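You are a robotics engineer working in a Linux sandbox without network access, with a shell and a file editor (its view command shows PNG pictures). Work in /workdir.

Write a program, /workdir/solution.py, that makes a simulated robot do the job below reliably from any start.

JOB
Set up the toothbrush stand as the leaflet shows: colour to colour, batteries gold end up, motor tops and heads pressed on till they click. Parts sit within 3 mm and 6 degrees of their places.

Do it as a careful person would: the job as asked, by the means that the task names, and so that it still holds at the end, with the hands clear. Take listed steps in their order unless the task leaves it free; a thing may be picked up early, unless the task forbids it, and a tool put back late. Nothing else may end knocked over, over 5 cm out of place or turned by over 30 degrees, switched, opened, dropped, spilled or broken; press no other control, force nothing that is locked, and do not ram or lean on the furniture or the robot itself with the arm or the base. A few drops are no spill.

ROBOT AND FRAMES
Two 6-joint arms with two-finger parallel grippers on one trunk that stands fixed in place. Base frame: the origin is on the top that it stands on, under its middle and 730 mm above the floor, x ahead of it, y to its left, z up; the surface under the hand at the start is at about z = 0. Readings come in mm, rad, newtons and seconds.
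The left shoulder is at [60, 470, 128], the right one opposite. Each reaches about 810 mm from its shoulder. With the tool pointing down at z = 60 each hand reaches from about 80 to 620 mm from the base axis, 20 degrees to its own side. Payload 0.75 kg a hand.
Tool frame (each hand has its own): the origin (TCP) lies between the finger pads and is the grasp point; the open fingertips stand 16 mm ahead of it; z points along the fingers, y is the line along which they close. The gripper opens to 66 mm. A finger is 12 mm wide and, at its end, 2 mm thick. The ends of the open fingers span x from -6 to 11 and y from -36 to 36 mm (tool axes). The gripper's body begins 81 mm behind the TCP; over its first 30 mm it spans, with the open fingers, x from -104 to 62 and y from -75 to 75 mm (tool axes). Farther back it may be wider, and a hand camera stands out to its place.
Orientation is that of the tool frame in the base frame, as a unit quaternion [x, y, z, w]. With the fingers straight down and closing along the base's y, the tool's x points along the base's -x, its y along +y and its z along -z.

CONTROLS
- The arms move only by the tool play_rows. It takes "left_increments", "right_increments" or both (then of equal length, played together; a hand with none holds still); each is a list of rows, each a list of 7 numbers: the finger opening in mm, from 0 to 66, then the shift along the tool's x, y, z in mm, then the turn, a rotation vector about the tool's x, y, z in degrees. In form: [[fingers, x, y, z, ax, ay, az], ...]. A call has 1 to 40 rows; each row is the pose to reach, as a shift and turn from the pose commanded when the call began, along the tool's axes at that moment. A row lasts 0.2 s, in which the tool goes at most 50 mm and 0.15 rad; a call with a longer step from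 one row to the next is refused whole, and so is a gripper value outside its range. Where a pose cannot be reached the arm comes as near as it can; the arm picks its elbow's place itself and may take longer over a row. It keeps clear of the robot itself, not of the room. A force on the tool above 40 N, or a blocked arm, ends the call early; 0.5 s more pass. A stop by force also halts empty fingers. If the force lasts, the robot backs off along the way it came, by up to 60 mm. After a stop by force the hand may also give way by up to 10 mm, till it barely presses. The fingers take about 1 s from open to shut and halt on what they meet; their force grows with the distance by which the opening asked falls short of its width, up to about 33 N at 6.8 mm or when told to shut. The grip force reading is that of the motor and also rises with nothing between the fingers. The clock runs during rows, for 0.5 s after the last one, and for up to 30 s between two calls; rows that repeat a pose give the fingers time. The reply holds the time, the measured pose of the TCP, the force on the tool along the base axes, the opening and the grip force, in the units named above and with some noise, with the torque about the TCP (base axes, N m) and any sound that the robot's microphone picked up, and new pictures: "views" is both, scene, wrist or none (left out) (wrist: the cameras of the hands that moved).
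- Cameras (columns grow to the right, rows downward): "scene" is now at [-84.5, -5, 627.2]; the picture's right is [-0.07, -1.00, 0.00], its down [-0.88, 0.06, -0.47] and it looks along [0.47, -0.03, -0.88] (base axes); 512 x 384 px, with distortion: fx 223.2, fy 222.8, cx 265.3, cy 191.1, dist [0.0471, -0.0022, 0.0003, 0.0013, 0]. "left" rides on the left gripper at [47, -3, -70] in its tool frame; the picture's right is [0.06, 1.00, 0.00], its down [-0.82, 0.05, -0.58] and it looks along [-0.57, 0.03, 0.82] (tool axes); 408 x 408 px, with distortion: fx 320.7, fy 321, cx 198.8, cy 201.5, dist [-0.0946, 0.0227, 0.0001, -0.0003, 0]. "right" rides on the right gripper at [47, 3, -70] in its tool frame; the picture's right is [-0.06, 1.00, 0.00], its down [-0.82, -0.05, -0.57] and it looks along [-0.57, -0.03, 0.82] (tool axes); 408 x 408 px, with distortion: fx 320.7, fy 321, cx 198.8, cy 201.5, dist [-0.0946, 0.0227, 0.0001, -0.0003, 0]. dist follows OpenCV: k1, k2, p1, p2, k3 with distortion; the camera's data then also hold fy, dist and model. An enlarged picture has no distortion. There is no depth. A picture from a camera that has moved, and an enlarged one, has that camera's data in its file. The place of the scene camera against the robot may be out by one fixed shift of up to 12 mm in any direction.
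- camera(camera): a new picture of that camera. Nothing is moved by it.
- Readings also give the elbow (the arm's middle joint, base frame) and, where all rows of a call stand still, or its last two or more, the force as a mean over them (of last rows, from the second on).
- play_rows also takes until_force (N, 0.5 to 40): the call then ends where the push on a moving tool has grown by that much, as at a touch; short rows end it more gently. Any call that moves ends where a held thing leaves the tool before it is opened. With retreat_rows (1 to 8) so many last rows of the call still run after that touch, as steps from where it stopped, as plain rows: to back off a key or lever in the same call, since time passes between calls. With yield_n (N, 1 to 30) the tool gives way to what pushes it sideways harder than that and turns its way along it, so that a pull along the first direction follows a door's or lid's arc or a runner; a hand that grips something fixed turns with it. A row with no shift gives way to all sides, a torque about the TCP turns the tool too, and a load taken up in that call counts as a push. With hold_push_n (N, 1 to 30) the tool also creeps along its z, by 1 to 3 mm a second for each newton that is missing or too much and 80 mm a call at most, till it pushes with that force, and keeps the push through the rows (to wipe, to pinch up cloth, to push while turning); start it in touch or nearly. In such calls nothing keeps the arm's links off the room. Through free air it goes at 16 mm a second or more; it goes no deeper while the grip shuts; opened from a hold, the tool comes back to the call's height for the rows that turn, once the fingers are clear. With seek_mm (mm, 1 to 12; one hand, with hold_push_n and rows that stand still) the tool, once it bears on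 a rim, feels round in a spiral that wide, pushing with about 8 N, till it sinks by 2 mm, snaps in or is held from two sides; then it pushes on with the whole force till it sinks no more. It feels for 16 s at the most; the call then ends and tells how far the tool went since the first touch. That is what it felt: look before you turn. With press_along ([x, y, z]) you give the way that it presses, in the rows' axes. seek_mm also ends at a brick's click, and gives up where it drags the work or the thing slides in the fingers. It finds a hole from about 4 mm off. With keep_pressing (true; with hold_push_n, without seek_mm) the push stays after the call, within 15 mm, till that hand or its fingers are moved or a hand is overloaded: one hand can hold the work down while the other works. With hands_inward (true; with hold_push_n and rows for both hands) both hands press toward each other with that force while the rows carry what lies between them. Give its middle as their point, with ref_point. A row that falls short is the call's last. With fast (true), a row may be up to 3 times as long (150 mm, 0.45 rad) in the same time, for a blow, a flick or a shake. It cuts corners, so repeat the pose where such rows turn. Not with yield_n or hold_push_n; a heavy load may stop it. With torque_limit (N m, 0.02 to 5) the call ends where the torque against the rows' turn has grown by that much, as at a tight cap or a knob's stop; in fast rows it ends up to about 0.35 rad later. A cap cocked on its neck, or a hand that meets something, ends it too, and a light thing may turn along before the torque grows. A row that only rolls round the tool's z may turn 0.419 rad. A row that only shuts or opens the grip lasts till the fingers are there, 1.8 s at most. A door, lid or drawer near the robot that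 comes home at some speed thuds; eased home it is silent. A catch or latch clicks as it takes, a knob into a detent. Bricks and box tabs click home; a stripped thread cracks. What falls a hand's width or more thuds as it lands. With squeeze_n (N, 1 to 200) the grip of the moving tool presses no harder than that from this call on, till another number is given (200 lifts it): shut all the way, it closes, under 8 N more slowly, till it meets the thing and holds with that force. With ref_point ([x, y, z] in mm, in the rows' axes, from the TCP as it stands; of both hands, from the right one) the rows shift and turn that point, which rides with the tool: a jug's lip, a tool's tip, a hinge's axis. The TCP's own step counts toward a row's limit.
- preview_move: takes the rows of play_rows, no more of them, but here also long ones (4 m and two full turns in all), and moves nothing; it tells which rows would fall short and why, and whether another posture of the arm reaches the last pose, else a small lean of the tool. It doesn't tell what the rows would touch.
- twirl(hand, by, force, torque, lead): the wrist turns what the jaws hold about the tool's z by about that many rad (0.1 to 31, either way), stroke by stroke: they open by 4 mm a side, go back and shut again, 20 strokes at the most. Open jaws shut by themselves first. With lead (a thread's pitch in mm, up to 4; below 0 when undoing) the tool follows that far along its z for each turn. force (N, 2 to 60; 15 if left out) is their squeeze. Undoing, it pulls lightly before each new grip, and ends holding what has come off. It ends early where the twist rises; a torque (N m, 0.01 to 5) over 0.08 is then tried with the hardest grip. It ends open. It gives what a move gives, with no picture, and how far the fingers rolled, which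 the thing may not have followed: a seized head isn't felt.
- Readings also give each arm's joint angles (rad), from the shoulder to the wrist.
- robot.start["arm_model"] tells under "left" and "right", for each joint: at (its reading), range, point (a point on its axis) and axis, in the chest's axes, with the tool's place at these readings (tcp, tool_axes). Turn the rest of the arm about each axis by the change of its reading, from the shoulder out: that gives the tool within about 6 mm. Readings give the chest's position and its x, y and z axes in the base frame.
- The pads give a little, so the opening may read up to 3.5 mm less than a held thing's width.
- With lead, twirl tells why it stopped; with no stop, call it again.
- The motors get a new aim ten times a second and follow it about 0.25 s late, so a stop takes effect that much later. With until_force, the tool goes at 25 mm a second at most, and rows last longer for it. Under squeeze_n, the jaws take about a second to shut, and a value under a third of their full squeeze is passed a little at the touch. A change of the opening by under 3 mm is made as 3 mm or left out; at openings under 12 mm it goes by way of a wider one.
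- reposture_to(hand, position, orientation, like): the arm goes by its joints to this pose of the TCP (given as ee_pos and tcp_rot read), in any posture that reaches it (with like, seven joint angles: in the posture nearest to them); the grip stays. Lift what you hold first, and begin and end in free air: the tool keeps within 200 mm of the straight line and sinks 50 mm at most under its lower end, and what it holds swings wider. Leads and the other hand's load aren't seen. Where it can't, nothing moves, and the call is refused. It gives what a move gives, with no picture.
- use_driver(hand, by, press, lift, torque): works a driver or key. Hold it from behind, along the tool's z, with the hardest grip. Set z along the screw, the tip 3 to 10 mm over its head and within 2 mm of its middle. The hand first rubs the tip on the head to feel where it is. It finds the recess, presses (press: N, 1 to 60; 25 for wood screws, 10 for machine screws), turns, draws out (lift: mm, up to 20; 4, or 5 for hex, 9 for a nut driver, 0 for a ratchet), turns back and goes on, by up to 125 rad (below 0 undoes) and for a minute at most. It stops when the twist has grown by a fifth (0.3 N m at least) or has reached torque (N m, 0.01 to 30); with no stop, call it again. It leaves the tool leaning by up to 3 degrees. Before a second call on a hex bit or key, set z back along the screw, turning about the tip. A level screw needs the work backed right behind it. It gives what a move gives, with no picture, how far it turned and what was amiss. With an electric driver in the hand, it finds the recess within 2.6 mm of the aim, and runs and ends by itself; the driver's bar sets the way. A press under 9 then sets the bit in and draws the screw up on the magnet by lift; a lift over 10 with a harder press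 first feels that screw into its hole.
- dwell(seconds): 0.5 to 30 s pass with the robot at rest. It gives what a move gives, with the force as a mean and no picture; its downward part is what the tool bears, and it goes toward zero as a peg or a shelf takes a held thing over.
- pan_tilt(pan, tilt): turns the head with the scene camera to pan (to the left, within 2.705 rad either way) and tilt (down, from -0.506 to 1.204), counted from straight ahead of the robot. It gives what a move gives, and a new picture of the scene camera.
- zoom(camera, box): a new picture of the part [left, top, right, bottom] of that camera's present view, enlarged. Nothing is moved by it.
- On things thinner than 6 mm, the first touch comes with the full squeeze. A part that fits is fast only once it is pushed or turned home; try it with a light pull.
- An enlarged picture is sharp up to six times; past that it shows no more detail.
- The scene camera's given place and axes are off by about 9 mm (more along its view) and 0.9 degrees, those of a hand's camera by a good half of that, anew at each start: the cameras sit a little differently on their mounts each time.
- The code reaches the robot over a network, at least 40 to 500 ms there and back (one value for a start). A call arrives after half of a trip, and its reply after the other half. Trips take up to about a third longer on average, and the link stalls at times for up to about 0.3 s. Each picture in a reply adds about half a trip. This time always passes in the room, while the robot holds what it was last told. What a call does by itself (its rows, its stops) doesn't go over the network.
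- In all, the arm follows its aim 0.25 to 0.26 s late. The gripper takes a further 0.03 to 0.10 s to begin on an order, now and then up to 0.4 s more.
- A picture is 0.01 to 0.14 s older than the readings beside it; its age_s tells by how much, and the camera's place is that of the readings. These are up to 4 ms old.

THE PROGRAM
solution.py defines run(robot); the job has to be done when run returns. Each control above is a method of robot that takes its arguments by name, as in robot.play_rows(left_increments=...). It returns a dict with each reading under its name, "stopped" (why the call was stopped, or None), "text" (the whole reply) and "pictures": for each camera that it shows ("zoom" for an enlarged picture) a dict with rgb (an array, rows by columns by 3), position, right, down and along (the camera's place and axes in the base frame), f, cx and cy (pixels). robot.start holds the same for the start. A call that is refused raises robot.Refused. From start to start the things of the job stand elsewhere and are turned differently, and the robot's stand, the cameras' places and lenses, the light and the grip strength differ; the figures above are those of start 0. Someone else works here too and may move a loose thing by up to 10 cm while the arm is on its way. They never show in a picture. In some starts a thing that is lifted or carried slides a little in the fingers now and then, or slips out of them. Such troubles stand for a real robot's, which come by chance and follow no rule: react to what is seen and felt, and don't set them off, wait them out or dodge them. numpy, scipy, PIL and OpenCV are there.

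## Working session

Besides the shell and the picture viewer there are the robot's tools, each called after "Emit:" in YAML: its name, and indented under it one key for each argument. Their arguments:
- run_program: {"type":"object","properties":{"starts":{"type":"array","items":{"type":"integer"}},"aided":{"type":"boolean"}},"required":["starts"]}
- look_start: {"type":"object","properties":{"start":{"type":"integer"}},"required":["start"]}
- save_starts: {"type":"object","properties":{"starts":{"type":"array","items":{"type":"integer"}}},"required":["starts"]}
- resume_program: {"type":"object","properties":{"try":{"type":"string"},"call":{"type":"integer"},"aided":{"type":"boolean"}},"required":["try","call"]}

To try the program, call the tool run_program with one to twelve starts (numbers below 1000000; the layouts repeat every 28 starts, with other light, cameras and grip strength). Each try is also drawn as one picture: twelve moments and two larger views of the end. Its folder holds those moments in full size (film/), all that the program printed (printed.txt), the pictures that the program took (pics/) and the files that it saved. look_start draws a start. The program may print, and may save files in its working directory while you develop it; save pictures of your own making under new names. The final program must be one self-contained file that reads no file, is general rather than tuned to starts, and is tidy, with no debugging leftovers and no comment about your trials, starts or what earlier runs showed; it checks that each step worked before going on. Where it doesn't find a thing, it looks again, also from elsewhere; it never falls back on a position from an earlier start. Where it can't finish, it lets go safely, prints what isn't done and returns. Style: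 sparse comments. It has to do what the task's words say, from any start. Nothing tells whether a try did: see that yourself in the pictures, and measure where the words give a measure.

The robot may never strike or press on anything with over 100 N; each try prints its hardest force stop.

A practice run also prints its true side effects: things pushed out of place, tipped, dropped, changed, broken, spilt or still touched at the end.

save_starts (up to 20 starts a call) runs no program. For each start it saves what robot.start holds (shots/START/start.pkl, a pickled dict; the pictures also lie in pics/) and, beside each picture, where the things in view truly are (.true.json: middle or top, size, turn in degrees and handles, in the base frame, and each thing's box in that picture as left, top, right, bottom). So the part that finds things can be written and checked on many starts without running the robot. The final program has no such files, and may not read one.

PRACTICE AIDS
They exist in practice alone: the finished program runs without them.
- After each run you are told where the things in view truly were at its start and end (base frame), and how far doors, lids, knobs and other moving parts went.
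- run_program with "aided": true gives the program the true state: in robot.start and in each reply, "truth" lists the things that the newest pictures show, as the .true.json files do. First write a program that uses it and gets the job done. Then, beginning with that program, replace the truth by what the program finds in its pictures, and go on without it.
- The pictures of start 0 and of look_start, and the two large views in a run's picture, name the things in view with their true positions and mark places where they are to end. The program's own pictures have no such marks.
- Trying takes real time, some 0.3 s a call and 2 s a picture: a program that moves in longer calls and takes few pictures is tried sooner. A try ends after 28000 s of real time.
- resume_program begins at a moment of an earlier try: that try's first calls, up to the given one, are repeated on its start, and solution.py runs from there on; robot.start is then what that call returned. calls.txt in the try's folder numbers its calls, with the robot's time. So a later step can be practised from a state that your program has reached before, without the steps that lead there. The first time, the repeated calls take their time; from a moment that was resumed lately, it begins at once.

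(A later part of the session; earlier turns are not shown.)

```bash
cd /workdir; cat src/08_plan.py
```

```text
# Planning: grasps, places to set a part down on the way, and routes that keep clear.

TURNS = flat(0, 0, np.arange(24)[:, None] * 15 * DEG)
BODY = np.array(  # spheres (x, y, z, radius) round the rail, the cameras and the wrist
    [(x, y, -90, 17) for x in (-20, -2, 16) for y in range(-60, 61, 20)]
    + [(51, y, -83, 17) for y in (-6, 6)] + [(34, 0, -92, 14)]
    + [(x, y, z, 20) for x, z in ((-88, -108), (-88, -122), (-64, -112), (-40, -110))
       for y in (-9, 9)]
    + [(0, 0, z, 42) for z in (-125, -160, -200)], float)
GRASPS = {  # heights on the axis with their costs, how far the fingers pass the axis, squeeze
    "beaker": ({62: 0, 48: 0.2, 30: 1}, (9, 6), 18),
    "tube": ({88: 0, 65: 0.2, 40: 0.5}, (8, 5.5), 20),
    "handle": ({70: 0, 58: 0.2, 42: 0.4, 15: 1}, (9, 6), 30),
    "battery": ({45: 0, 36: 1, 22: 1}, (6.5, 4.6), 25),
    "top": ({21: 0, 14: 0.2, 54: 4}, (9, 6), 33),
    "head": ({13: 0, 9: 0.5}, (6.5, 4.6), 33)}
TILTS = np.r_[0, np.outer([15, 30, 40, 50, 60, 75, 90, 115, 135], [-1, 1]).ravel()] * DEG
EYE, SIGHT = np.array([47.0, 0, -70]), unit(np.array([-0.33, 0, 0.94]))
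GAP = 5.0
RELAY_COST = 5.0


class Blocked(Trouble):
    """There is no free way; nothing has been moved."""


@functools.lru_cache(64)
def hand_spheres(opening):
    """Points on the fingers and spheres round the rest of the hand, in the tool frame."""
    z = np.array([16, 11, 5, -2, -10, -18, -27, -36, -46, -58, -70])
    x0, x1, inner, outer = (np.interp(-z, [-16, 36, 50, 75], column) for column in
                            ([-1.4, -20.2, -26, -26], [8.5, 23, 30, 32],
                             [0, 5.1, 6.3, 6.3], [1.8, 23.3, 29, 32]))
    finger = [np.c_[x0 + (x1 - x0) * a, side * (opening / 2 + y), z, 0 * z]
              for a in (0, 0.5, 1) for y in (inner, outer) for side in (1, -1)]
    return np.vstack(finger + [BODY])


def grasp_width(part, grasps):
    """How wide the part is between the fingers, for tool poses in its frame."""
    height = point(grasps, PAD)[..., 2]
    if part.kind != "tube":
        return 2 * np.interp(height, *part.girth.T)
    thin, wide = (np.interp(height, TUBE[:, 0], TUBE[:, k]) for k in (1, 2))
    return 2 * np.hypot(thin * grasps[..., 0, 1], (wide + 1.5) * grasps[..., 1, 1])


def upper_side(part):
    """The direction round the axis of a lying part that faces up."""
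    up = part.pose()[2, :3]
    return np.arctan2(up[1], up[0]) if part.kind != "tube" and abs(up[2]) < 0.9 else 0


def grasp_table(part):
    """Tool poses in the part's frame, by variant and azimuth, with their costs."""
    heights, bites, _ = GRASPS[part.kind]
    tools, costs = [], []
    for (height, cost), tilt, bite in itertools.product(heights.items(), TILTS, bites):
        depth = min((bite - 5 * abs(np.cos(tilt))) / max(abs(np.sin(tilt)), 0.01), bites[0])
        if bite == bites[0] or abs(tilt) > 35 * DEG:
            R = turn(EY * tilt) @ DOWN
            tools.append(pose(R, EZ * height - R @ [3.5, 0, 16 - max(depth, 0)]))
            costs.append(cost + 0.7 * (bite != bites[0]))
    tools = TURNS @ flat(0, 0, upper_side(part)) @ np.array(tools)[:, None]
    costs = np.array(costs)[:, None] + np.zeros(len(TURNS))
    across = np.abs(tools[..., 0, 1])
    tips = point(tools, PAD)[..., 2]
    sights = unit(np.array([point(tools, EYE - EZ * back) - part.spot for back in (0, 45)]))
    costs += 0.6 * np.maximum(17 - np.arccos(np.abs(sights[..., 2]).max(0)) / DEG, 0)
    if part.kind == "head":
        frontal = np.abs(unit(sights[0, ..., :2])[..., 0])
        costs += 8 * np.maximum(frontal - 0.7, 0) + 1.5 * (frontal < 0.3)
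    if part.kind == "handle" and part.faced:
        costs[(across > 0.7) & (np.abs(tips - 54) < 11)] = np.inf
    if part.kind == "tube":
        costs += 2.5 * across * (tips > 45)
        costs[np.minimum(across, np.abs(tools[..., 1, 1])) > 0.1 + 0.3 * (tips < 45)] = np.inf
    for width in np.unique(grasp_width(part, tools).round()):
        at = grasp_width(part, tools).round() == width
        spheres = hand_spheres(width)
        spheres = spheres[spheres[:, 2] < -5]
        points = apply(tools[at], spheres[:, :3])
        gaps = np.min([block_distance(block, points) for block in part.shape.blocks], 0)
        costs[at] += np.where((gaps - spheres[:, 3]).min(1) < -0.5, np.inf, 0)
    return tools, costs


def opening_for(part, grasps):
    """An opening with which the fingers pass all that the part has above the grasp."""
    width = grasp_width(part, grasps)
    across, along = np.abs(grasps[..., 0, 1]), np.abs(grasps[..., 1, 1])
    passes = np.abs(grasps[..., 2, 2]) > 0.8
    if part.kind == "head":
        width = np.maximum(width, 2 * (10.5 * across + 7 * along) * passes + 2)
    if part.kind == "tube":
        width = np.maximum(width, 43 * along * passes)
    return np.minimum(np.ceil(width / 2 + GAP) * 2, FULL_OPENING)


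class Planner:
    def __init__(self, scene):
        self.scene = scene
        self.shunned = []

    def room(self, points, radii, but=()):
        """The least distance of each row of spheres from the table and all that stands on it."""
        radii, most = np.broadcast_to(radii, points.shape[:-1]), 20.0
        room = np.minimum(points[..., 2] - radii + 1.5, most)
        room = np.minimum(room, self.scene.far_edge - points[..., 0] - radii)
        near = points[..., 2] - radii < 220 + most
        for thing in self.scene.known(but):
            corners = apply(thing.pose(), thing.shape.corners[::4])
            low, high = corners.min(0) - most - 5, corners.max(0) + most + 5
            at = near.copy() if thing is not self.scene.leaflet else np.ones_like(near)
            for k in range(3):
                at &= (points[..., k] + radii > low[k]) & (points[..., k] - radii < high[k])
            if at.any():
                gap = thing.distance(points[at]) - radii[at] + 1.5 * (thing in self.scene.boards)
                room[at] = np.minimum(room[at], gap - 4 * (thing is self.scene.leaflet))
        at = points[..., 0] - radii < 180 + most
        for block in self.scene.own:  # the robot keeps a margin of its own from its body
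            gap = block_distance(block, points[at]) - radii[at]
            room[at] = np.minimum(room[at], np.maximum(gap / 3, gap - 12))
        return room.min(-1)

    def hand_room(self, tools, opening, but=()):
        spheres = hand_spheres(opening)
        return self.room(apply(tools, spheres[:, :3]), spheres[:, 3], but)

    @staticmethod
    def posture_cost(hand, tools, lift=45, slack=0):
        cost = 0
        for T in (tools, moved(tools, EZ * lift)):
            q = hand.solve(T)
            elbow, roll, pitch, spin = np.moveaxis(q[..., 2:], -1, 0)
            x, y, _ = np.moveaxis(point(T, -EZ * HAND), -1, 0)
            margin = np.minimum(np.minimum(q - LOW, HIGH - q).min(-1), pitch - 12 * DEG)
            bad = (elbow < STRETCHED + (4 - slack) / 100) | (margin < (8 - slack) * DEG) \
                | (x < -5 * slack)
            strain = np.array([2 * (1.06 - elbow), 2 * (25 * DEG - margin), 2 * (0.7 - pitch),
                               (100 - x) / 40, (abs(y) - 560) / 25]).clip(0).sum(0)
            cost = cost + np.where(bad, np.inf, strain + 0.15 * roll ** 2 + 0.02 * spin ** 2)
        return cost

    def tool_costs(self, tools, openings, but, base=0, slack=0):
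        """For each hand, the cost of having the tool at these poses; `slack` eases the limits."""
        costs = np.full((2,) + tools.shape[:-2], np.inf)
        at = np.isfinite(base + np.zeros(tools.shape[:-2])) & (tools[..., 2, 2] < 0.05 + slack / 30)
        at &= point(tools, (-30, 0, -95))[..., 2] > 40 - 2 * slack
        costs[:, at] = [self.posture_cost(hand, tools[at], slack=slack) for hand in self.scene.arms]
        openings = np.broadcast_to(openings, at.shape)
        for opening in np.unique(openings[at]):
            at = np.isfinite(costs).any(0) & (openings == opening)
            if at.any():
                room = self.hand_room(tools[at], opening, but)
                costs[:, at] += np.where(room > 1.5 - slack,
                                         12 / np.maximum(room, 1) ** 1.5, np.inf)
        return costs

    def spots(self, part, goal):
        """Free places on flat ground: near the part, near its goal and between the arms."""
        scene = self.scene
        grid = np.mgrid[145:471:15, -440:561:15, :1].reshape(3, -1).T.astype(float)
        grid = grid[scene.on_table(grid, 60)]
        span = part.girth[:, 1].max() + 12
        grid[:, 2] = scene.ground(grid)
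        grid = grid[(scene.ground(grid, span) == scene.ground(grid, -span))
                    & (grid[:, 2] < PLATE_Z)]
        gaps = [block_distance(block, grid + EZ * 60) for block in scene.own]
        for thing in scene.known([part]):
            if thing in scene.boards:
                local = apply(inverse(thing.pose()), grid + EZ * 14)
                gaps += [block_distance(block, local) + 25 for block in thing.shape.blocks[1:]]
            else:
                gaps.append(thing.distance(grid + EZ * 14).clip(0, 120))
        room = np.min(gaps, 0)
        for spot in self.shunned[-3:]:
            room[np.linalg.norm(grid - spot, axis=1) < 70] = 0
        here, there = part.pose()[:3, 3], goal[:3, 3]
        spots = []
        for anchor in (here, (here + there) / 2, there, (200, 0, 0), (220, 120, 0), (220, -120, 0)):
            merit = np.where(room > span + 12, room.clip(0, 90), -np.inf) \
                - 0.25 * np.linalg.norm(grid - anchor, axis=1)
            if np.isfinite(merit.max()):
                spots.append(grid[merit.argmax()])
                room[np.linalg.norm(grid - spots[-1], axis=1) < 50] = 0
        return spots

    def taking_costs(self, part, grasps, base, but):
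        """For each hand, the cost of these grasps of the part where it is now."""
        tools = part.pose() @ grasps
        costs = self.tool_costs(tools, opening_for(part, grasps), but, base) + base

        def apart(T):
            return np.linalg.norm(tools[..., :3, :3] - T[:3, :3], axis=(2, 3))

        costs += [0.05 * apart(hand.pose()) for hand in self.scene.arms]
        return costs + sum(3 * (apart(failed) < 0.5) for failed in part.shunned)

    def plan_twist(self, part, stroke):
        """The best grasp for turning a part where it stands, in the form that plan() gives."""
        grasps, base = grasp_table(part)
        after = self.tool_costs(part.pose() @ stroke @ grasps, opening_for(part, grasps),
                                [part], base)
        costs = self.taking_costs(part, grasps, base, [part]) + 0.2 * after
        if part.kind == "head":
            costs += insertion_cost(part, grasps)
        else:
            costs += 3 + 2 * grasps[..., 2, 2] + unit(point(grasps, EYE)[..., :2])[..., 0]
        k, v, a = np.unravel_index(costs.argmin(), costs.shape)
        return costs.min(), self.scene.arms[k], grasps[v, a], None

    def plan(self, part, goal, aside=False, ignore=()):
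        """The cheapest way to bring the part to the goal; with `aside`, via some free place.

        Returns the cost, the hand, the grasp, and the poses to go on to, each with the cost
        that is left from there. The first of these poses are the goal's TURNS.
        """
        but = [part, *ignore]
        grasps, base = grasp_table(part)
        openings = opening_for(part, grasps)
        tilt = np.arctan2(grasps[:, 0, 2, 0], -grasps[:, 0, 2, 2])[:, None]
        take = self.taking_costs(part, grasps, base, but)
        if not np.isfinite(take).any():
            return np.inf, None, None, None
        rolled = (np.arange(24)[:, None] + np.arange(24)) % 24
        poses, tables, left = [], [], []

        def add(T, extra, cost_left):
            usable = np.where(np.isfinite(base).any(1), 0, np.inf)[:, None]
            costs = self.tool_costs(T @ grasps, openings, but, usable)
            poses.append(T @ TURNS)
            tables.append(np.moveaxis((costs + extra)[..., rolled], 2, 0))
            left.append(np.full(24, float(cost_left)))

        def best():
            for _ in range(3):
                held = np.array([(t + v[:, None, None, None]).min(0) for t, v in zip(tables, left)])
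                for t, v in list(zip(tables, left))[1:]:
                    np.minimum(v, (t + base + held.min(0)).min((1, 2, 3)) + RELAY_COST, out=v)
            total = take + held[int(aside):].min(0, initial=np.inf)
            k, v, a = np.unravel_index(total.argmin(), take.shape)
            rest = np.concatenate([left[0] + (np.inf if aside else 0)] + left[1:])
            return total.min(), self.scene.arms[k], grasps[v, a], (np.vstack(poses), rest)

        add(goal, insertion_cost(part, grasps), 0)
        step = 12 if part.kind == "tube" else 1 if part.kind in ("beaker", "battery", "top") else 24
        left[0][np.arange(24) % step > 0] = np.inf
        if best()[0] < RELAY_COST + 1.5:
            return best()
        spots, unknown = self.spots(part, goal), 4 * RELAY_COST if aside else np.inf
        for spot in spots:
            add(pose(p=spot), 0.3 * tilt ** 2, unknown)
        if best()[0] > 3 * RELAY_COST + aside * RELAY_COST:
            for spot, heading in itertools.product(spots[:3], TURNS[::3]):
                add(lying(part, heading, spot), 1.0, unknown + RELAY_COST)
        return best()

    def way_out(self, T, opening):
        """The direction in which the open hand comes free best: back along the fingers, or up."""
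        ways = unit(np.array([-T[:3, 2], EZ - T[:3, 2], EZ]))
        tools = moved(T, ways[:, None] * np.arange(8, 50, 8)[:, None])
        room = self.hand_room(tools, opening).min(1).clip(None, 6) - [0, 0.5, 1]
        room -= 20 * np.isinf([self.posture_cost(hand, tools[:, -1], 0)
                               for hand in self.scene.arms]).all(0)
        return ways[room.argmax()]

    def hover(self, hand, T, way, opening):
        """The pose on the way to the grasp T for a first look, with the fingers still free."""
        tools = moved(T, way * np.arange(45, 95, 15)[:, None])
        merit = self.hand_room(tools, opening).clip(None, 11) - np.arange(len(tools))
        return tools[np.argmax(merit - 30 * np.isinf(self.posture_cost(hand, tools, 0)))]

    def clearing(self, hand, T, opening, other):
        """The nearest pose on the way out from T where the hand may rise and change its opening."""
        ways = unit(np.array([-T[:3, 2], EZ - T[:3, 2], EZ]))
        openings = np.unique(np.linspace(opening, other, 4).round())

        def headroom(tools):
            above = moved(tools[..., None, :, :], EZ * np.arange(0, 130, 16)[:, None])
            return np.min([self.hand_room(above, width).min(-1) for width in openings], 0)

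        if headroom(T) > 4:
            return T
        far = np.arange(0, 150, 10)
        tools = moved(T, ways[:, None] * far[:, None])
        passing = np.minimum.accumulate(self.hand_room(tools, round(opening)), 1)
        merit = headroom(tools).clip(-6, 6) + 4 * passing.clip(None, 2) - far / 50 \
            - 30 * (far > 0) * np.isinf(self.posture_cost(hand, tools, 0, 3))
        return tools[np.unravel_index(merit.argmax(), merit.shape)]

    @staticmethod
    def carried(hand, opening):
        """The spheres of the hand, as it is and at another opening, and of what it holds."""
        spheres = np.vstack([hand_spheres(round(width)) for width in (hand.opening, opening)])
        spheres = np.unique(spheres, axis=0)
        if hand.held:
            beads, radii = hand.held.beads()
            spheres = np.vstack([spheres, np.c_[apply(hand.held.local, beads), radii * 1.2 + 1]])
        return spheres

    def route(self, hand, T, opening):
        """Joint readings for a way to the tool pose T that keeps clear of everything."""
        spheres, start = self.carried(hand, opening), hand.pose()

        def raised(T, lift):
            T = moved(T, EZ * lift)
            x, y, z = point(T, -EZ * HAND) - hand.mount[:3, 3]
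            excess = np.hypot(x, y) - np.sqrt(max(578 ** 2 - z * z, 1))
            return moved(T, -unit(np.array([x, y, 0])) * max(excess, 0)) if lift else T

        def between(a, b, detour):
            stops = [a] + [np.r_[aloft[:3], q[3:]] for q in (a, b) if detour] + [b]
            return np.vstack([np.linspace(q, r, 2 + int(np.abs(r - q).max() / 0.03))[1:]
                              for q, r in zip(stops, stops[1:])])

        ways, aloft = [], hand.solve(pose(DOWN, (280, hand.sign * 220, 250)))
        heights = (0, 30, 70, 120, 180)
        for detour, *lifts in sorted(itertools.product((0, 400), heights, heights), key=sum):
            if detour and any(ample > -8 and least > -0.5 for ample, least, _ in ways):
                break
            a, b = raised(start, lifts[0]), raised(T, lifts[1])
            path = np.vstack([hand.line(a), between(hand.solve(a), hand.solve(b), detour),
                              hand.line(T, b)])
            path = np.vstack([hand.q, np.clip(path, LOW + 2 * DEG, HIGH - 2 * DEG)])
            if np.abs(np.diff(path, axis=0)).max() > 0.5:
                continue
            frames = [hand.parent.pose() @ F for F in links(path + hand.offset())]
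            points = apply(frames[-1], spheres[:, :3])
            room = self.room(points, spheres[:, 3], [hand.held])
            forearm = apply(frames[2], EX * [[150], [200], [250]])
            room = np.minimum(room, self.room(forearm, 38, [hand.held]))
            gone = np.r_[0, np.cumsum(np.linalg.norm(np.diff(points, axis=0), axis=2).max(1))]
            need = np.minimum(room[0] + 0.15 * (gone - 30).clip(0),
                              room[-1] + 0.15 * (gone[-1] - gone - 30).clip(0))
            ways.append(((room - need.clip(None, 16)).min(),
                         (room - need.clip(None, 2)).min(), path))
            if ways[-1][0] > -1:
                return path
        _, least, path = max(ways, key=lambda way: way[0] + 3 * min(way[1], 0),
                             default=(0, -9, None))
        if least < -1.5:
            note('route', len(ways), least, start[:3, 3], T[:3, 3])  #D
            raise Blocked("no free way for the " + hand.side + " hand")
        return path

    def viewpoint(self, at, side=None, busy=None, shunned=(), ranges=(165, 210)):
        """A hand and a tool pose from which its camera sees a point, if given from that side."""
        best = np.inf, None, None
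        around, tilt, far = (v.ravel() for v in np.meshgrid(
            np.arange(24) * 15 * DEG, np.array([10, -5, -20]) * DEG, ranges))
        R = about(EZ, around) @ about(EY, tilt) @ DOWN
        sight = R @ SIGHT
        tools = pose(R, at - sight * far[:, None] - R @ EYE)
        room = self.hand_room(tools, FULL_OPENING)
        cost = np.where(room > 15, far / 200, np.inf)
        steps = at - sight[:, None] * np.arange(35, 140, 8)[:, None]
        cost += 3 * (self.room(steps, 0, self.scene.boards) < 8)
        if side is not None:
            cost += 6 * (1 + unit(sight * [1, 1, 0]) @ side) + 3 * (1 + sight @ side)
        for T in shunned:
            alike = unit(sight * [1, 1, 0]) @ unit(T[:3, :3] @ SIGHT * [1, 1, 0])
            cost += 5 * np.maximum(alike - 0.5, 0)
        for hand in self.scene.arms:
            costs = cost + self.posture_cost(hand, tools, 0) + 0.2 * (hand is not busy)
            if costs.min() < best[0]:
                best = costs.min(), hand, tools[costs.argmin()]
        return best[1:]


def lying(part, heading, spot):
    """The pose of a part that lies on its side at a spot."""
    slope = 0.053 * (part.kind == "beaker")
    T = heading @ pose(turn(EY * (np.pi / 2 - slope))) @ flat(0, 0, np.pi - upper_side(part))
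    half = part.shape.middle[2]
    return moved(T, spot + EZ * (part.girth[:, 1].max() - slope * half) - T[:3, 2] * half)


def insertion_cost(part, grasps):
    """A tool that is near the part's axis pushes straight, and its camera has to see the seat."""
    tilt = np.arctan2(grasps[..., 2, 0], -grasps[..., 2, 2])
    cost = (tilt / (30 * DEG)) ** 2 * {"top": 2.5, "head": 1.5}.get(part.kind, 0.6)
    x, _, z = np.moveaxis(point(inverse(grasps), -6 * EZ) - EYE, -1, 0)
    cost += (np.maximum(np.abs(np.arctan2(-x, z) - 35 * DEG) - 22 * DEG, 0) / (4 * DEG)) ** 2
    if part.kind == "handle":
        cost += 0.6 * (1 + unit(point(grasps, EYE)[..., :2])[..., 0])
    if part.kind == "top":
        cost += np.where(point(grasps, PAD)[..., 2] > 35, np.inf, 0)
    return cost + 3 * np.maximum(tilt, 0)
```

```bash
cd /workdir; sed -n 1,400p src/09_job.py
```

```text
# The job.

STEPS = (("beaker", "tube"), ("handle",), ("battery",), ("top",), ("head",))
BELOW = {"battery": ("handle",), "top": ("handle", "battery"), "head": ("top",)}
SEAT_Z = {"battery": 42.0, "top": 77.5, "head": 45.0}
ENTRY = {"beaker": 8.0, "tube": 16.0, "handle": 28.0, "battery": 36.0, "top": 14.5, "head": 14.0}
PLAY = {"beaker": 1.0, "tube": 1.5, "handle": 0.8, "battery": 0.6, "top": 1.0, "head": 1.0}
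SYMMETRY = {"handle": 2 * np.pi, "head": 2 * np.pi, "tube": np.pi}
SNAPPING = ("top", "head")
PERCHING = (3, 5, 6.5, 7.5)  # pushes in N that stay short of the snap
PRESSING = (6, 10, 14, 18, 23, 28)
TABLE = np.array([[120, -700, 0], [120, 800, 0], [580, -700, 60], [580, 800, 60]])
MAX_TURNS = 12
SURE_TURN = {"handle": 1.7 * DEG, "tube": 1.0 * DEG, "head": 0.8 * DEG}


class Job:
    def __init__(self, robot):
        self.belief = Belief()
        self.hands = [Hand(self.belief, robot, side) for side in ("left", "right")]
        for hand in self.hands:
            hand.pair = self.hands
        self.head = Head(self.belief, robot)
        self.scene = Scene(self.belief, self.head, self.hands)
        self.planner = Planner(self.scene)
        self.busy = self.reviewed = self.trying = self.suspect = None

    def part(self, kind, colour):
        return next((p for p in self.scene.parts if (p.kind, p.colour) == (kind, colour)), None)

    def seat(self, part):
        """The thing that takes the part, and the pose that the part is to have."""
        stand = self.scene.stand
        if part.kind in SEAT_Z:
            base = self.part("top" if part.kind == "head" else "handle", part.colour or "red")
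            at = EZ * SEAT_Z[part.kind]
            T = base.pose() if base.state == "set" else self.seat(base)[1]
        else:
            base, T, spots = stand, stand.pose(), {"beaker": BEAKER_AT, "tube": TUBE_AT}
            at = (*(spots.get(part.kind) or (SOCKET_X, ROW[part.colour])), FLOOR_Z)
        return base, pose(frame(T[:3, 2], stand.pose()[:3, 0]), point(T, at))

    def offset(self, part):
        """How far the part is from its seat: sideways, upward, in tilt and in turn."""
        T = inverse(self.seat(part)[1]) @ part.pose()
        turned = wrap(yaw_of(T), SYMMETRY[part.kind]) if part.kind in SYMMETRY else 0.0
        return np.hypot(*point(T, EZ * ENTRY[part.kind])[:2]), T[2, 3], tilt_of(T), turned

    def is_home(self, part):
        aside, up, tilt, _ = self.offset(part)
        fast = part.clicked or part.kind not in SNAPPING
        return aside < 5 and up < 3.5 and tilt < 6 * DEG and fast

    def is_perched(self, part):
        """Whether the part is a head that sits on its shaft and waits to be pressed on."""
        if part.kind != "head" or part.state in ("lost", "set") or not self.is_due(part):
            return False
        aside, up, tilt, _ = self.offset(part)
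        return aside < 8 and abs(up) < 11 and tilt < 12 * DEG

    def knows_turn(self, part, within=None):
        if part.kind not in SYMMETRY:
            return True
        doubt = np.sqrt(self.belief.doubt(self.scene.stand, part)[5, 5])
        return part.faced and doubt < (within or SURE_TURN[part.kind])

    def riders(self, part):
        """The parts that sit in or on the part."""
        near = [p for p in self.scene.parts if p.parent is part]
        return near + [rider for p in near for rider in self.riders(p)]

    # Looking

    def survey(self):
        """Checks with the scene camera that all is still in place, and seeks what is not."""
        scene, view = self.scene, self.head.view(TABLE)
        if scene.top is None:
            scene.find_table(view)
        seen = scene.observe(view)
        if scene.stand.state != "lost" and not seen[scene.stand] \
                and scene.search_again(view, scene.stand):
            seen = scene.observe(view)
        for part in scene.parts:
            in_stand = part.parent is scene.stand and not self.riders(part) and seen[scene.stand]
            if seen.get(part) is False and (part.state == "loose" or in_stand):
                self.lose(part)
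                note('LOST', part.name)  #D
        for thing in scene.fixtures + scene.parts:
            if thing.state == "lost":
                self.find(view, thing)
        note('survey', snap(scene, view, '', seen), 'missing', [t.name for t in scene.fixtures + scene.parts if t.state == 'lost'])  #D

    def find(self, view, thing):
        """Looks for a lost thing on the table; one that has been in a hand, also in its seat."""
        scene, last, handled = self.scene, thing.pose(), thing.turns and self.is_due(thing)

        def in_seat(height, leaning):
            return handled and scene.try_at(view, thing, moved(self.seat(thing)[1], EZ * height),
                                            leaning)

        def on_table():
            refuted = thing.vacated * (view.camera is self.head)
            return scene.search(view, thing) \
                and all(np.linalg.norm(thing.pose()[:3, 3] - place) > 10 for place in refuted)

        if in_seat(0, False) or on_table() or in_seat(ENTRY.get(thing.kind, 0) - 5, True):
            if handled and (self.is_home(thing) or self.is_perched(thing)):
                self.settle_in(thing)
            return True
        thing.state = "lost"
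        thing.put(None, last)
        return False

    def glance(self):
        """A quick check that no loose part has left its place."""
        loose = [part for part in self.scene.parts if part.state == "loose"]
        view = self.head.view(np.array([point(part.pose(), part.spot) for part in loose]), 600)
        for part in loose:
            if self.scene.has_gone(view, part):
                note('GLANCE', part.name, snap(self.scene, view, 'glance'))  #D
                if part is self.suspect:
                    self.lose(part)
                self.suspect = part
                raise Trouble("the " + part.name + " has been moved")

    def look(self, hand, thing, zoom=1.0, at=None, keen=True):
        """Takes a picture with the hand's camera. Returns whether the thing is in its place."""
        view = hand.view(point(thing.pose(), thing.shape.middle if at is None else at), zoom)
        before = dump_look(self.scene, view, hand, thing)  #D
        if not hand.held and zoom == 1:
            self.scene.see_fingers(view, hand)
        if hand.held:
            hand.held.loosen(spread(0.2, [0.4, 0.4, 0.4 * (not hand.held.shape.is_round)]),
                             pose(p=inverse(hand.held.local)[:3, 3]))
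        seen = self.scene.observe(view, thing if keen else None)
        if seen.get(thing) is None and thing.state in ("loose", "set"):
            seen[thing] = self.scene.track(view.in_shade(), thing)
        report_look(self.scene, view, hand, thing, seen, before)  #D
        if thing.kind == "tube" and not thing.faced \
                and self.scene.search_again(view, thing, self.seat(thing)[1]):
            note('  searched seat', np.divide(self.offset(thing), [1, 1, DEG, DEG]))  #D
            thing.faced = True
            if self.is_home(thing):
                self.settle_in(thing)
            return True
        astray = seen.get(thing) is False or seen.get(thing) is None and zoom == 1
        if astray and thing in self.scene.parts and not thing.parent \
                and self.scene.search_again(view, thing):
            note('  searched', True, snap(self.scene, view, 'again'))  #D
            return True
        return seen.get(thing)

    def confirm(self, hand, part, zoom=1.0, at=None, keen=True):
        seen = self.look(hand, part, zoom, at, keen)
        if seen is False:
            part.vacated.append(part.pose()[:3, 3])
            self.lose(part)
            raise Trouble("the " + part.name + " has gone")
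        return seen

    def lose(self, part):
        for thing in self.riders(part)[::-1] + [part]:
            thing.hang_on(None)
            thing.state = "lost"
        for hand in self.hands:
            hand.held = None if hand.held is part else hand.held

    def calibrate(self, hand):
        """Shows the stand to the hand's camera in several postures, to learn the arm's errors."""
        stand = self.scene.stand
        middle = point(stand.pose(), (-10, 0, 20))
        heading = np.arctan2(*(middle - hand.mount[:3, 3])[1::-1])
        for roll, lean, far in ((0, 0, 310), (70, 15, 270), (-70, 15, 270), (0, -15, 290)):
            R = turn(EZ * heading) @ turn(EY * -lean * DEG) @ turn(EZ * roll * DEG) @ DOWN
            T = pose(R, middle - R @ (EYE + far * SIGHT))
            if np.isfinite(self.planner.posture_cost(hand, T, 0)) \
                    and self.planner.hand_room(T, FULL_OPENING) > 18 and self.go_to_look(hand, T):
                self.look(hand, stand)
        note('calibrated', hand.errors[:6] / DEG, hand.camera.local[:3, 3] - hand.eye[:3, 3])  #D

    def inspect(self, part):
        """Looks at a part from close by, from more sides until its front is known. True if seen."""
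        ever, tried = False, []
        mark = part.parent and {"handle": BUTTON_Z, "head": BRUSH_Z - 20}.get(part.kind)
        for _ in range(4):
            side = None
            if not part.faced and not part.unseen.all():
                side = unit(part.pose()[:3, :3] @ CIRCLE[part.unseen].sum(0))
            elif mark:
                side = -part.pose()[:3, 0]
            hand, T = self.planner.viewpoint(point(part.pose(), part.spot), side, self.busy, tried)
            if hand is None or side is not None and side[2] < -0.5:
                break
            tried.append(T)
            if not self.go_to_look(hand, T):
                continue
            seen = self.confirm(hand, part)
            if mark:
                seen = self.look(hand, part, 2.4, EZ * mark) or seen
            ever |= bool(seen)
            if seen and (self.knows_turn(part) if part.parent else part.faced):
                break
        part.faced |= part.kind != "handle"
        return ever

    @staticmethod
    def doubt_turn(part, degrees):
        """The part may have turned; a tube or a head, by any angle."""
        part.loosen(spread(0, [0, 0, degrees]))
        if part.kind != "handle":
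            part.forget_front()

    def review(self):
        """Measures anew how the parts on the stand are turned."""
        parts = [p for p in self.scene.parts if p.state == "set" and p.kind in SYMMETRY]
        for part in parts:
            self.doubt_turn(part, 2 if part.kind == "head" else 4)
        for part in parts:
            if not self.knows_turn(part):
                self.inspect(part)
        note('REVIEW', [(p.name, '%.1f' % (self.offset(p)[3] / DEG), '%.1f' % (self.belief.doubt(self.scene.stand, p)[5, 5] ** .5 / DEG)) for p in parts])  #D

    def seek(self, thing):
        """Looks for a lost thing with the hands' cameras: where it was last, then all round."""
        scene, last = self.scene, thing.pose()[:3, 3] * [1, 1, 0]
        grid = np.mgrid[130:551:140, -675:676:150, :1].reshape(3, -1).T.astype(float)
        places = sorted(grid[scene.on_table(grid)], key=lambda place: np.linalg.norm(place - last))
        places = [last] * 2 * int(last.any()) + places
        tried = []
        for place in places:
            hand, T = self.planner.viewpoint(place, None, self.busy, tried[-1:], (230, 290))
            if hand and self.go_to_look(hand, T):
                tried.append(T)
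                view = hand.view()
                scene.observe(view)
                found = self.find(view, thing)
                note('  seek', thing.name, found, snap(scene, view, 'seek'))  #D
                if found:
                    return True
        return False

    # Moving

    def park(self):
        if self.busy:
            self.travel(self.busy, self.busy.park, FULL_OPENING)
        self.busy = None

    def travel(self, hand, T, opening):
        if self.busy is not hand:
            self.park()
        self.busy = hand
        if hand.held:
            hand.drive(self.planner.route(hand, T, hand.opening), 0.8)
            return
        before, start = hand.opening, hand.pose()
        out = self.planner.clearing(hand, start, before, opening)
        if out is not start:
            hand.drive(hand.line(out), 0.5)
        over = self.planner.clearing(hand, T, opening, before)
        hand.drive(self.planner.route(hand, over, opening), 1, opening)
        if over is not T:
            hand.drive(hand.line(T), 0.5)

    def go_to_look(self, hand, T):
        try:
            self.travel(hand, T, FULL_OPENING)
        except Blocked:
            note('BLOCKED')  #D
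            return False
        return True

    def grasp(self, part, plan):
        """Shuts a hand on the part as plan() advises. Returns the hand and the rest of the plan."""
        seen = False
        for attempt in range(3):
            cost, hand, grasp, onward = plan()
            if np.isinf(cost):
                raise Trouble("no grasp for the " + part.name)
            width = grasp_width(part, grasp)
            opening = opening_for(part, grasp)
            way = self.planner.way_out(part.pose() @ grasp, opening)
            hover = self.planner.hover(hand, part.pose() @ grasp, way, opening)
            note('plan %s cost %.1f %s tilt %d at %.0f' % (part.name, cost, hand.side, np.arctan2(grasp[2, 0], -grasp[2, 2]) / DEG, point(grasp, PAD)[2]), 'room %.1f' % self.planner.hand_room(part.pose() @ grasp, opening, [part]))  #D
            self.trying = part, hover
            note('   hover at %.0f' % np.linalg.norm(difference(hover, part.pose() @ grasp)[:3]))  #D
            far, turned = hand.error(hover)
            if far < 10 and turned < 0.1 and abs(hand.grip - opening) < 3:
                break
            self.travel(hand, hover, opening)
            if part.state == "loose" and not attempt:
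                self.glance()
            seen = self.confirm(hand, part)

        def target(far):
            T = part.pose() @ grasp
            if self.planner.hand_room(T, opening, [part]) < 2:  # the planned lean has room
                T = pose(hover[:3, :3], point(T, PAD) - hover[:3, :3] @ PAD)
            return moved(T, way * far)

        for far, within in ((18, 2.5), (0, 1.5)):
            hand.settle(target(far), within)
            seen = self.confirm(hand, part, 1.4) or seen
            if not seen and len(part.shunned) < 2:
                raise Trouble("the " + part.name + " cannot be made out")
            if hand.error(target(far))[0] > 8:
                raise Trouble("the " + part.name + " has moved")
        hand.settle(target(0), 1.5)
        note('at grasp', difference(part.pose() @ grasp, hand.pose()) / spread(1, 1))  #D
        hand.set_grip(0, squeeze_n=GRASPS[part.kind][2])
        note('closed %.1f want %.1f' % (hand.opening, width))  #D
        if not max(width - 5, 1) < hand.opening < width + 2.5:
            hand.set_grip(opening)
            raise Trouble("missed the " + part.name)
        self.hold(hand, part)
        return hand, onward

    @staticmethod
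    def hold(hand, part):
        """The fingers have shut on the part, which centres it between them."""
        T = inverse(hand.pose()) @ part.pose()
        height = point(inverse(T), PAD)[2]
        R = frame(T[:3, 2] * [1, 0, 1], T[:3, 0])
        part.put(hand, pose(R, point(T, EZ * height) * [1, 0, 1] - R[:, 2] * height))
        part.loosen(spread([1.5, 0.4, 1.5], [1, 3, 0 if part.shape.is_round else 3]), part.pinch())
        part.state, part.clicked = "held", False
        hand.held, hand.width = part, hand.opening

    def choose(self, hand, poses, left):
        """Which of the poses suits the part as it now sits in the hand."""
        part = hand.held
        tools = poses @ inverse(part.local)
        opening = opening_for(part, inverse(part.local))
        costs = self.planner.tool_costs(tools, opening, [part], left, 3)
        costs = costs[self.hands.index(hand)] + left
        costs += 0.05 * np.linalg.norm(tools[:, :3, :3] - hand.pose()[:3, :3], axis=(1, 2))
        if np.isinf(costs.min()):
            raise Trouble("nowhere to put the " + part.name)
        return costs.argmin()

    def lower(self, hand, place, entry):
        """Lowers the held part to the pose that place() gives, which it enters by `entry`."""
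        part, aside = hand.held, np.zeros(3)
        within, zoom = (1.0, 1.0) if entry and part.kind == "head" else (1.8, 1.3)
        keen = part.kind != "battery"  # its black end is hard to tell from the bore below

        def tool(height):
            return moved(place(), aside) @ pose(p=EZ * height) @ inverse(part.local)

        def off():
            return difference(moved(place(), aside), part.pose())

        def hover():
            for _ in range(6):
                if np.hypot(*off()[:2]) > 10 or np.linalg.norm(off()[3:]) > 12 * DEG:
                    self.travel(hand, tool(entry + 25), hand.opening)
                    self.confirm(hand, part)
                hand.drive(hand.line(tool(entry + 6)), 0.3)
                self.confirm(hand, part, zoom, np.zeros(3), keen)
                note(' hover', off() / spread(1, 1))  #D
                miss = max(np.hypot(*off()[:2]) / within, np.linalg.norm(off()[3:]) / (1.5 * DEG))
                if miss < 1:
                    break
            if miss > 4:
                raise Trouble("the " + part.name + " cannot be lined up")

        self.travel(hand, tool(entry + 25), hand.opening)
        plain = self.confirm(hand, part)
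        for attempt in range(7):
            aside = turn(EZ * 2.4 * attempt) @ EX * (within + 0.6) * (attempt > 1)
            hover()
            hand.drive(hand.line(tool(entry - 8 if entry else -2)), 0.15, free=False)
            note(' entered', off() / spread(1, 1), hand.force)  #D
            if not entry:
                return
            if off()[2] > entry - 4 and part.kind not in SNAPPING:
                wiggle = moved(tool(entry - 7), np.vstack([CIRCLE[::30] * 4, -EZ]))
                hand.drive(hand.solve(wiggle), 0.1, free=False)
                note(' wiggled', off() / spread(1, 1), hand.force)  #D
            if off()[2] < entry - 2 and np.hypot(*off()[:2]) < 4.5:
                if part.kind == "head":
                    self.bear_down(hand, PERCHING)
                    self.confirm(hand, part)
                else:
                    bottom = 1 if part.kind == "battery" else -2
                    hand.drive(hand.line(tool(bottom)), 0.2, free=False)
                note(' down', off() / spread(1, 1), hand.force)  #D
                deep = entry - 3 if part.kind in SNAPPING else min(entry - 4, 5 + 2 * attempt)
                straight = np.hypot(*off()[:2]) < 7.5 and np.hypot(*off()[3:5]) < 6 * DEG
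                will_do = straight or part.kind != "head" or attempt > 2
                if part.clicked or off()[2] < deep and will_do:
                    return
            if attempt and off()[2] > entry + 4:
                break
            hand.drive(hand.line(moved(hand.pose(), EZ * (entry + 25 - off()[2]))), 0.3)
            self.seat(part)[0].loosen(spread([0.3, 0.3, 0], [0.3, 0.3, 0.3]))
            if not (self.confirm(hand, part) or self.confirm(hand, part, 1.3)) and plain:
                raise Trouble("the " + part.name + " has shifted in the fingers")
        raise Trouble("the " + part.name + " does not go in")
```

```bash
cd /workdir; sed -n 400,740p src/09_job.py
```

```text
    @staticmethod
    def bear_down(hand, forces):
        """Pushes the held part straight down with one force after the other, unless it clicks."""
        start, part = hand.pose(), hand.held
        for force in forces:
            if not part.clicked:
                sunk = max(start[2, 3] - hand.pose()[2, 3], 0)
                hand.push(hand.solve(moved(start, -EZ * sunk)), part.pose()[:3, 3], force)
                note(' press', force, difference(start, hand.pose()) / spread(1, 1), hand.force)  #D

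    def press(self, hand):
        part = hand.held
        self.bear_down(hand, PRESSING)
        part.clicked |= bool(self.offset(part)[1] < 2.5)  # a click between two calls goes unheard

    def release(self, hand, base):
        part = hand.held
        opening = max(opening_for(part, inverse(part.local)), min(hand.opening + 9, FULL_OPENING))
        hand.set_grip(opening)
        part.hang_on(base)
        part.loosen(spread(0.7, [1.5, 1.5, 0 if part.shape.is_round else 1.5]))
        part.state, hand.held = "loose", None
        way = self.planner.way_out(hand.pose(), opening)
        hand.drive(hand.line(moved(hand.pose(), way * 45)), 0.4)

    def bring(self, part, aside=False):
        """Moves the part one stage on: to its seat, or to where it can be gripped anew."""
        if not part.faced or tilt_of(part.pose()) > 0.1 \
                or self.is_perched(part) and not self.knows_turn(part):
            self.inspect(part)
        if self.is_due(part) and self.is_home(part) or self.is_perched(part):
            self.settle_in(part)
            if part.state != "set":
                self.fasten(part)
            return
        hand, (poses, left) = self.grasp(
            part, lambda: self.planner.plan(part, self.seat(part)[1], aside or not part.faced))
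        hand.drive(hand.line(moved(hand.pose(), EZ * 40)), 0.4)
        self.confirm(hand, part, 1.3)
        left[:len(TURNS)] += insertion_cost(part, inverse(part.local))
        k = self.choose(hand, poses, left)
        note('goes to', k // 24, poses[k][:3, 3], 'left %.1f' % left[k])  #D
        if k < len(TURNS):
            self.insert(hand, TURNS[k])
        else:
            self.set_down(hand, poses[k])

    def set_down(self, hand, place):
        """Lets the held part go at a free place, which is shunned from then on if that fails."""
        part = hand.held
        self.planner.shunned.append(place[:3, 3])
        self.lower(hand, lambda: place, 0)
        self.release(hand, None)
        self.planner.shunned.pop()
        self.confirm(hand, part)

    def insert(self, hand, turned):
        """Puts the held part in its seat. A head is only perched there, to be checked first."""
        part = hand.held
        self.lower(hand, lambda: self.seat(part)[1] @ turned, ENTRY[part.kind])
        if part.kind == "top":
            self.press(hand)
        if part.kind in ("tube", "handle"):
            self.reviewed = None
        self.leave(hand)

    def fasten(self, head):
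        """Lines a perched head up with its handle and, after a small turn, presses it on."""
        aim = np.clip(0.7 * self.offset(self.part("handle", head.colour))[3], -3 * DEG, 3 * DEG)
        hand, stroke = self.grasp_to_turn(head, aim - self.offset(head)[3])
        start = head.pose()
        if abs(stroke) > DEG:  # borne down on, the handle does not turn along
            for angle in np.linspace(0, stroke, 2 + int(abs(stroke) / 0.15)):
                tool = start @ flat(0, 0, angle) @ inverse(head.local)
                hand.push(hand.solve(tool), start[:3, 3], 4)
                note(' twisted', difference(start @ flat(0, 0, stroke), head.pose()) / spread(1, 1))  #D
        if abs(stroke) < (6 + head.turns / 2) * DEG:
            self.press(hand)
        self.leave(hand)

    def leave(self, hand):
        """Lets the held part go in its seat, and sees whether it is there."""
        part = hand.held
        self.scene.stand.loosen(spread([0.4, 0.4, 0], [0, 0, 0.2]))
        if part.kind in SEAT_Z:
            self.part("handle", part.colour).loosen(spread(0, [0, 0, 6]))
        self.release(hand, self.seat(part)[0])
        if part.clicked or self.is_perched(part):
            self.settle_in(part)
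        seen = self.look(hand, part)
        note('SET', part.name, np.divide(self.offset(part), [1, 1, DEG, DEG]), part.clicked)  #D
        if part.clicked:
            return
        if not seen or not (self.is_home(part) or self.is_perched(part)):
            part.loosen(*part.slip())
            if not (self.inspect(part) or seen):
                self.lose(part)
                raise Trouble("the " + part.name + " is not to be seen")
            note('SET again', part.name, np.divide(self.offset(part), [1, 1, DEG, DEG]))  #D
        if self.is_perched(part):
            self.doubt_turn(part, 6)
            self.inspect(part)
            note('PERCHED', part.name, np.divide(self.offset(part), [1, 1, DEG, DEG]))  #D
        elif self.is_home(part):
            self.settle_in(part)
        else:
            part.hang_on(None)
            raise Trouble("the " + part.name + " is not home")

    def settle_in(self, part):
        """Takes in that the part is in its seat or perched on it, which leaves it little play."""
        base, seat = self.seat(part)
        part.hang_on(base)
        T = inverse(base.pose()) @ seat @ flat(0, 0, yaw_of(inverse(seat) @ part.pose()))
        fast = part.clicked or part.kind not in SNAPPING
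        play = 0.3 if part.clicked else PLAY[part.kind]
        H = np.eye(6)[:5] / spread([play / 2, play / 2, 0.3 if fast else 30], play)[:5, None]
        self.belief.fuse(base, part, T, H, np.zeros(5), np.eye(5))
        part.state = "set" if fast else "loose"

    def turns_of(self, part):
        """How a part and the head that is fixed on it are turned from the front."""
        heads = [p for p in self.riders(part) if p.kind == "head" and p.state == "set"
                 and self.reviewed == "end" and self.belief.doubt(part, p)[5, 5] < (2.5 * DEG) ** 2]
        return [self.offset(p)[3] for p in [part] + heads]

    def grasp_to_turn(self, part, angle):
        """Grips a part in its seat. Returns the hand and the angle that one stroke allows."""
        stroke = np.clip(angle, -40 * DEG, 40 * DEG)
        hand, _ = self.grasp(part, lambda: self.planner.plan_twist(part, flat(0, 0, stroke)))
        return hand, stroke

    def straighten(self, part):
        """Turns a part on the stand, with the parts that ride on it, to face the front."""
        turns = self.turns_of(part)
        hand, stroke = self.grasp_to_turn(part, -(max(turns) + min(turns)) / 2)
        goal, reviewed, self.reviewed = part.pose() @ flat(0, 0, stroke), self.reviewed, None
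        for _ in range(3):
            if abs(difference(goal, part.pose())[5]) > 0.7 * DEG:
                hand.drive(hand.line(goal @ inverse(part.local)), 0.2, free=False)
                note(' twisted', difference(goal, part.pose()) / spread(1, 1))  #D
        self.release(hand, self.scene.stand)
        self.settle_in(part)
        self.doubt_turn(part, 2)
        self.inspect(part)
        self.reviewed = reviewed
        note('TWISTED', part.name, np.array(turns) / DEG, np.array(self.turns_of(part)) / DEG)  #D

    def put_down(self, hand):
        """Sets the held part down at a free place: upright, lying, or else as it hangs."""
        part = hand.held
        R = part.pose()[:3, :3]
        hanging = pose(R, -EZ * (part.shape.corners @ R[2]).min())
        poses = np.array([(pose(p=spot) @ TURNS, [lying(part, T, spot) for T in TURNS],
                           moved(TURNS @ hanging, spot))
                          for spot in self.planner.spots(part, part.pose())]).reshape(-1, 4, 4)
        left = np.resize(np.repeat([0.0, 4.0, 8.0], len(TURNS)), len(poses))
        self.set_down(hand, poses[self.choose(hand, poses, left)])

    def recover(self):
        """After a trouble: gets the hand empty and free, and takes stock."""
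        hand = self.busy
        if hand:
            part = hand.held
            if part and (part.clicked or self.riders(part) or self.is_perched(part)):
                self.release(hand, self.seat(part)[0])
                if self.offset(part)[0] < 10:
                    self.settle_in(part)
            hand.drive(hand.line(moved(hand.pose(), EZ * 45)), 0.4)
            if hand.held and hand.opening < min(hand.width / 2, 2):
                self.lose(part)
            elif hand.held:
                self.confirm(hand, part)
                self.put_down(hand)
        self.park()
        self.survey()

    # Deciding

    def is_due(self, part):
        """Whether all that has to be under the part is in place."""
        below = [self.part(kind, part.colour) for kind in BELOW.get(part.kind, ())]
        return all(p and p.state == "set" for p in below)

    def due_parts(self):
        """The parts of the first step that is not done and can still be worked at."""
        cells = [p for p in self.scene.parts if p.kind == "battery"]
        filled = [p.colour for p in cells if p.state == "set"]
        empty = [c for c in COLOURS if c not in filled and self.part("handle", c).state == "set"]
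        for cell in cells:
            if cell.state != "set":
                cell.colour = empty[0] if empty else None
        for kinds in STEPS:
            parts = [p for p in self.scene.parts if p.kind in kinds and p.state != "set"
                     and p.turns < MAX_TURNS and self.is_due(p)]
            if parts:
                return parts
        return []

    def askew(self):
        """A part on the stand that is known not to face the front."""
        for part in self.scene.parts:
            if part.kind in ("handle", "tube") and part.state == "set" and part.turns < MAX_TURNS:
                turns = self.turns_of(part)
                if np.abs(turns).max() > 3.8 * DEG and abs(max(turns) + min(turns)) > 3 * DEG \
                        and self.knows_turn(part, 1.7 * DEG):
                    return part
        return None

    def movable(self, but):
        return [p for p in self.scene.parts
                if p is not but and p.state == "loose" and p.turns < MAX_TURNS]

    def in_the_way(self, part):
        """A loose part that blocks the part's seat."""
        goal = self.seat(part)[1]
        column = apply(goal, np.vstack([part.shape.skin[0][::3] + EZ * z for z in (0, 30)]))
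        for other in self.movable(part):
            if other.distance(column).min() < 4:
                return other
        return None

    def neighbour_to_move(self, part):
        """A loose part that keeps the hands off the part or its seat."""
        goal, middle = self.seat(part)[1], point(part.pose(), part.shape.middle)
        gaps = {p: p.distance(np.array([middle, goal[:3, 3]])).min() for p in self.movable(part)}
        near = sorted((p for p in gaps if gaps[p] < 110), key=gaps.get)
        for group in [[p] for p in near] + [near] * bool(near):
            if np.isfinite(self.planner.plan(part, goal, ignore=group)[0]):
                for other in group:
                    if np.isfinite(self.planner.plan(other, self.seat(other)[1], True)[0]):
                        return other
        return None

    def step(self):
        """Does the next thing that is to be done. False if there is none."""
        parts = self.due_parts()
        stage = parts[0].kind if parts else "end"
        if stage in ("head", "end") and stage != self.reviewed:
            checkpoint(self, self.scene.stand)  #D
            self.park()
            self.survey()
            self.review()
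            self.reviewed = stage
            return True
        part = self.askew() if stage == self.reviewed else None
        if part:
            checkpoint(self, part)  #D
            part.turns += 2
            self.straighten(part)
        elif any(p.state == "loose" for p in parts):
            costs = {p: 0 for p in parts if self.is_perched(p)} \
                or {p: self.planner.plan(p, self.seat(p)[1])[0]
                    for p in parts if p.state == "loose"}
            part = min(costs, key=lambda p: (bool(self.in_the_way(p)), costs[p], p.turns))
            checkpoint(self, part)  #D
            part.turns += 1
            other = self.in_the_way(part) or np.isinf(costs[part]) and self.neighbour_to_move(part)
            if other:
                note('ASIDE', other.name)  #D
                other.turns += 1
            self.bring(other or part, bool(other))
        elif parts:
            checkpoint(self, parts[0])  #D
            parts[0].turns += 1
            self.park()
            self.survey()
            if parts[0].state == "lost" and not self.seek(parts[0]):
                parts[0].turns += MAX_TURNS // 2
        return bool(part or parts)

    def prepare(self):
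        for hand in self.hands:
            hand.drive(hand.line(hand.park))
        for _ in range(3):
            self.survey()
            if all(thing.state != "lost" for thing in self.scene.fixtures):
                break
        if self.scene.stand.state == "lost" and not self.seek(self.scene.stand):
            raise Trouble("the stand is not to be found")
        for hand in self.hands:
            self.calibrate(hand)

    def work(self):
        troubles, upset = 0, False
        while troubles < 40:
            try:
                if upset:
                    self.recover()
                upset, self.trying = False, None
                if not self.step():
                    return
            except (Trouble, ValueError) as trouble:
                if self.trying and not upset:
                    self.trying[0].shunned.append(self.trying[1])
                note('TROUBLE', trouble, *[traceback.format_exc()] * isinstance(trouble, ValueError))  #D
                troubles, upset = troubles + 1, True

    def finish(self):
        """Lets go of what is still held, gets the hands clear and tells what is left undone."""
        for _ in range(3):
            try:
                if self.busy and self.busy.held:
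                    self.recover()
                self.park()
                break
            except Trouble:
                self.back_off(self.busy)
        for part in self.scene.parts:
            if part.state != "set":
                print("Not done: the", part.name, "is not in its place.")
            elif abs(self.offset(part)[3]) > 6 * DEG:
                print("Not done: the", part.name, "does not face the front.")

    def back_off(self, hand):
        """Lowers what the hand holds onto whatever is below, lets go of it and rises."""
        with contextlib.suppress(Trouble):
            if hand.held:
                height = apply(hand.held.pose(), hand.held.shape.corners)[:, 2].min()
                hand.feel_down(height)
        with contextlib.suppress(Trouble):
            if hand.held:
                self.release(hand, None)
            hand.drive(hand.line(moved(hand.pose(), EZ * 60)), 0.4)


def run(robot):
    job = Job(robot)
    try:
        job.prepare()
        job.work()
    except Exception as error:
        print("Giving up:", repr(error))
    job.finish()
```

```bash
cd /workdir; cat s.sh; ./s.sh 49 48 0 130 200 | head -150
```

```text
#!/bin/bash
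# s.sh RUN START FROM TO [width]
awk -v a=$3 -v b=$4 '$1>=a && $1<=b' runs/$(printf %03d $((10#$1)))_start$2/dbg.txt | grep -v ' button ' | sed 's/  */ /g; s/\[ /[/g; s/-0\. /0 /g; s/0\. /0 /g' | cut -c1-${5:-130}
20 survey 1 missing []
22 v2 True d [-11.2 14. -1.1 3. 0 -7.1] cam 7.8 n5 
24 v3 True d [0.8 -1.2 1.5 0 -0.4 0 ] cam 3.0 n4 
26 v4 True d [0 0.7 -0.1 0.1 -0.2 0.1] cam 1.5 n7 
26 calibrated [1.2 0.3 -0.5 -2.2 -2. -4.9] [1.7 1.7 2. ]
29 v5 True d [-22.7 6.1 3.1 1.8 1.6 1. ] cam 12.3 n5 
31 v6 True d [0.8 0.7 0.1 -0.2 -0.2 0.1] cam 2.1 n4 
31 calibrated [-0.3 0.4 -0.1 -2.2 0.6 0.7] [1.2 -4. -3.3]
31 ===== beaker 54s
34 v7 True d [4.6 4.2 -2. -0.1 -0.8 0.2] cam 3.8 n1 
34 plan beaker cost 4.2 left tilt -40 at 27 room 10.1
34 hover at 45
40 v8 True d [0.2 0.6 0 0 0.3 -0.7] cam 2.6 n2 
40 plan beaker cost 4.1 left tilt -40 at 27 room 11.3
40 hover at 45
42 v9 None d [0 0 0 0 0 0.] cam 0.0 n0 
44 v10 True d [1.6 -1.7 -0.1 -0.2 -0.1 0.1] cam 2.0 n1 
47 at grasp [0.5 0.6 1.2 0 0.2 0 ]
48 closed 48.0 want 50.9
50 v11 True d [0.4 -0.3 0.6 -1.1 -0.3 0 ] cam 0.0 n1 
50 goes to 0 [307.1 130 17. ] left 1.0
52 v12 True d [-0.3 0.4 -0.1 0.9 0.4 0 ] cam 1.5 n2 
54 v13 True d [0.1 0 -0.5 -0.4 -0.3 0 ] cam 0.3 n2 
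54 hover [0.3 -0.5 13.7 0 -0.3 -0.1]
55 entered [-0.7 -0.5 0 -0.3 0 -0.1] [0.5 -0.8 2.6]
56 down [-0.3 -0.3 -1. -0.2 0 -0.2] [-1.4 -1. 5.6]
59 v14 True d [0.1 0.1 -0.1 1.6 0.7 0 ] cam 2.1 n2 
59 SET beaker [1.2 -1.1 1.6 0 ] False
59 ===== tube 80s
61 v15 True d [1.3 -2.8 -1. 0.7 1. -6.2] cam 2.8 n5 
61 TROUBLE no grasp for the tube
78 survey 16 missing []
78 ===== tube 100s
80 v17 True d [1.8 -2.1 -1.6 -3.1 -2.3 -1.4] cam 2.7 n5 
80 plan tube cost 7.5 left tilt 40 at 41 room 4.4
80 hover at 45
85 v18 True d [4.5 -0.5 4.3 -0.7 -0.5 4.3] cam 0.8 n7 GONE green top 
85 TROUBLE no grasp for the tube
102 survey 19 missing []
102 ===== tube 127s
104 v20 True d [2.7 -3.1 -1. -3. -2.6 -0.7] cam 1.1 n5 
104 plan tube cost 10.1 left tilt -59 at 40 room 4.2
104 hover at 45
109 v21 True d [5.9 0.3 4.4 -1.7 0.6 -5.4] cam 4.5 n3 
109 TROUBLE no grasp for the tube
126 survey 22 missing []
126 ===== tube 155s
128 v23 True d [2.7 -4.3 -1.9 -2.5 -2.8 -10.4] cam 1.5 n5 
128 plan tube cost 8.6 left tilt 59 at 40 room 5.8
128 hover at 45
```

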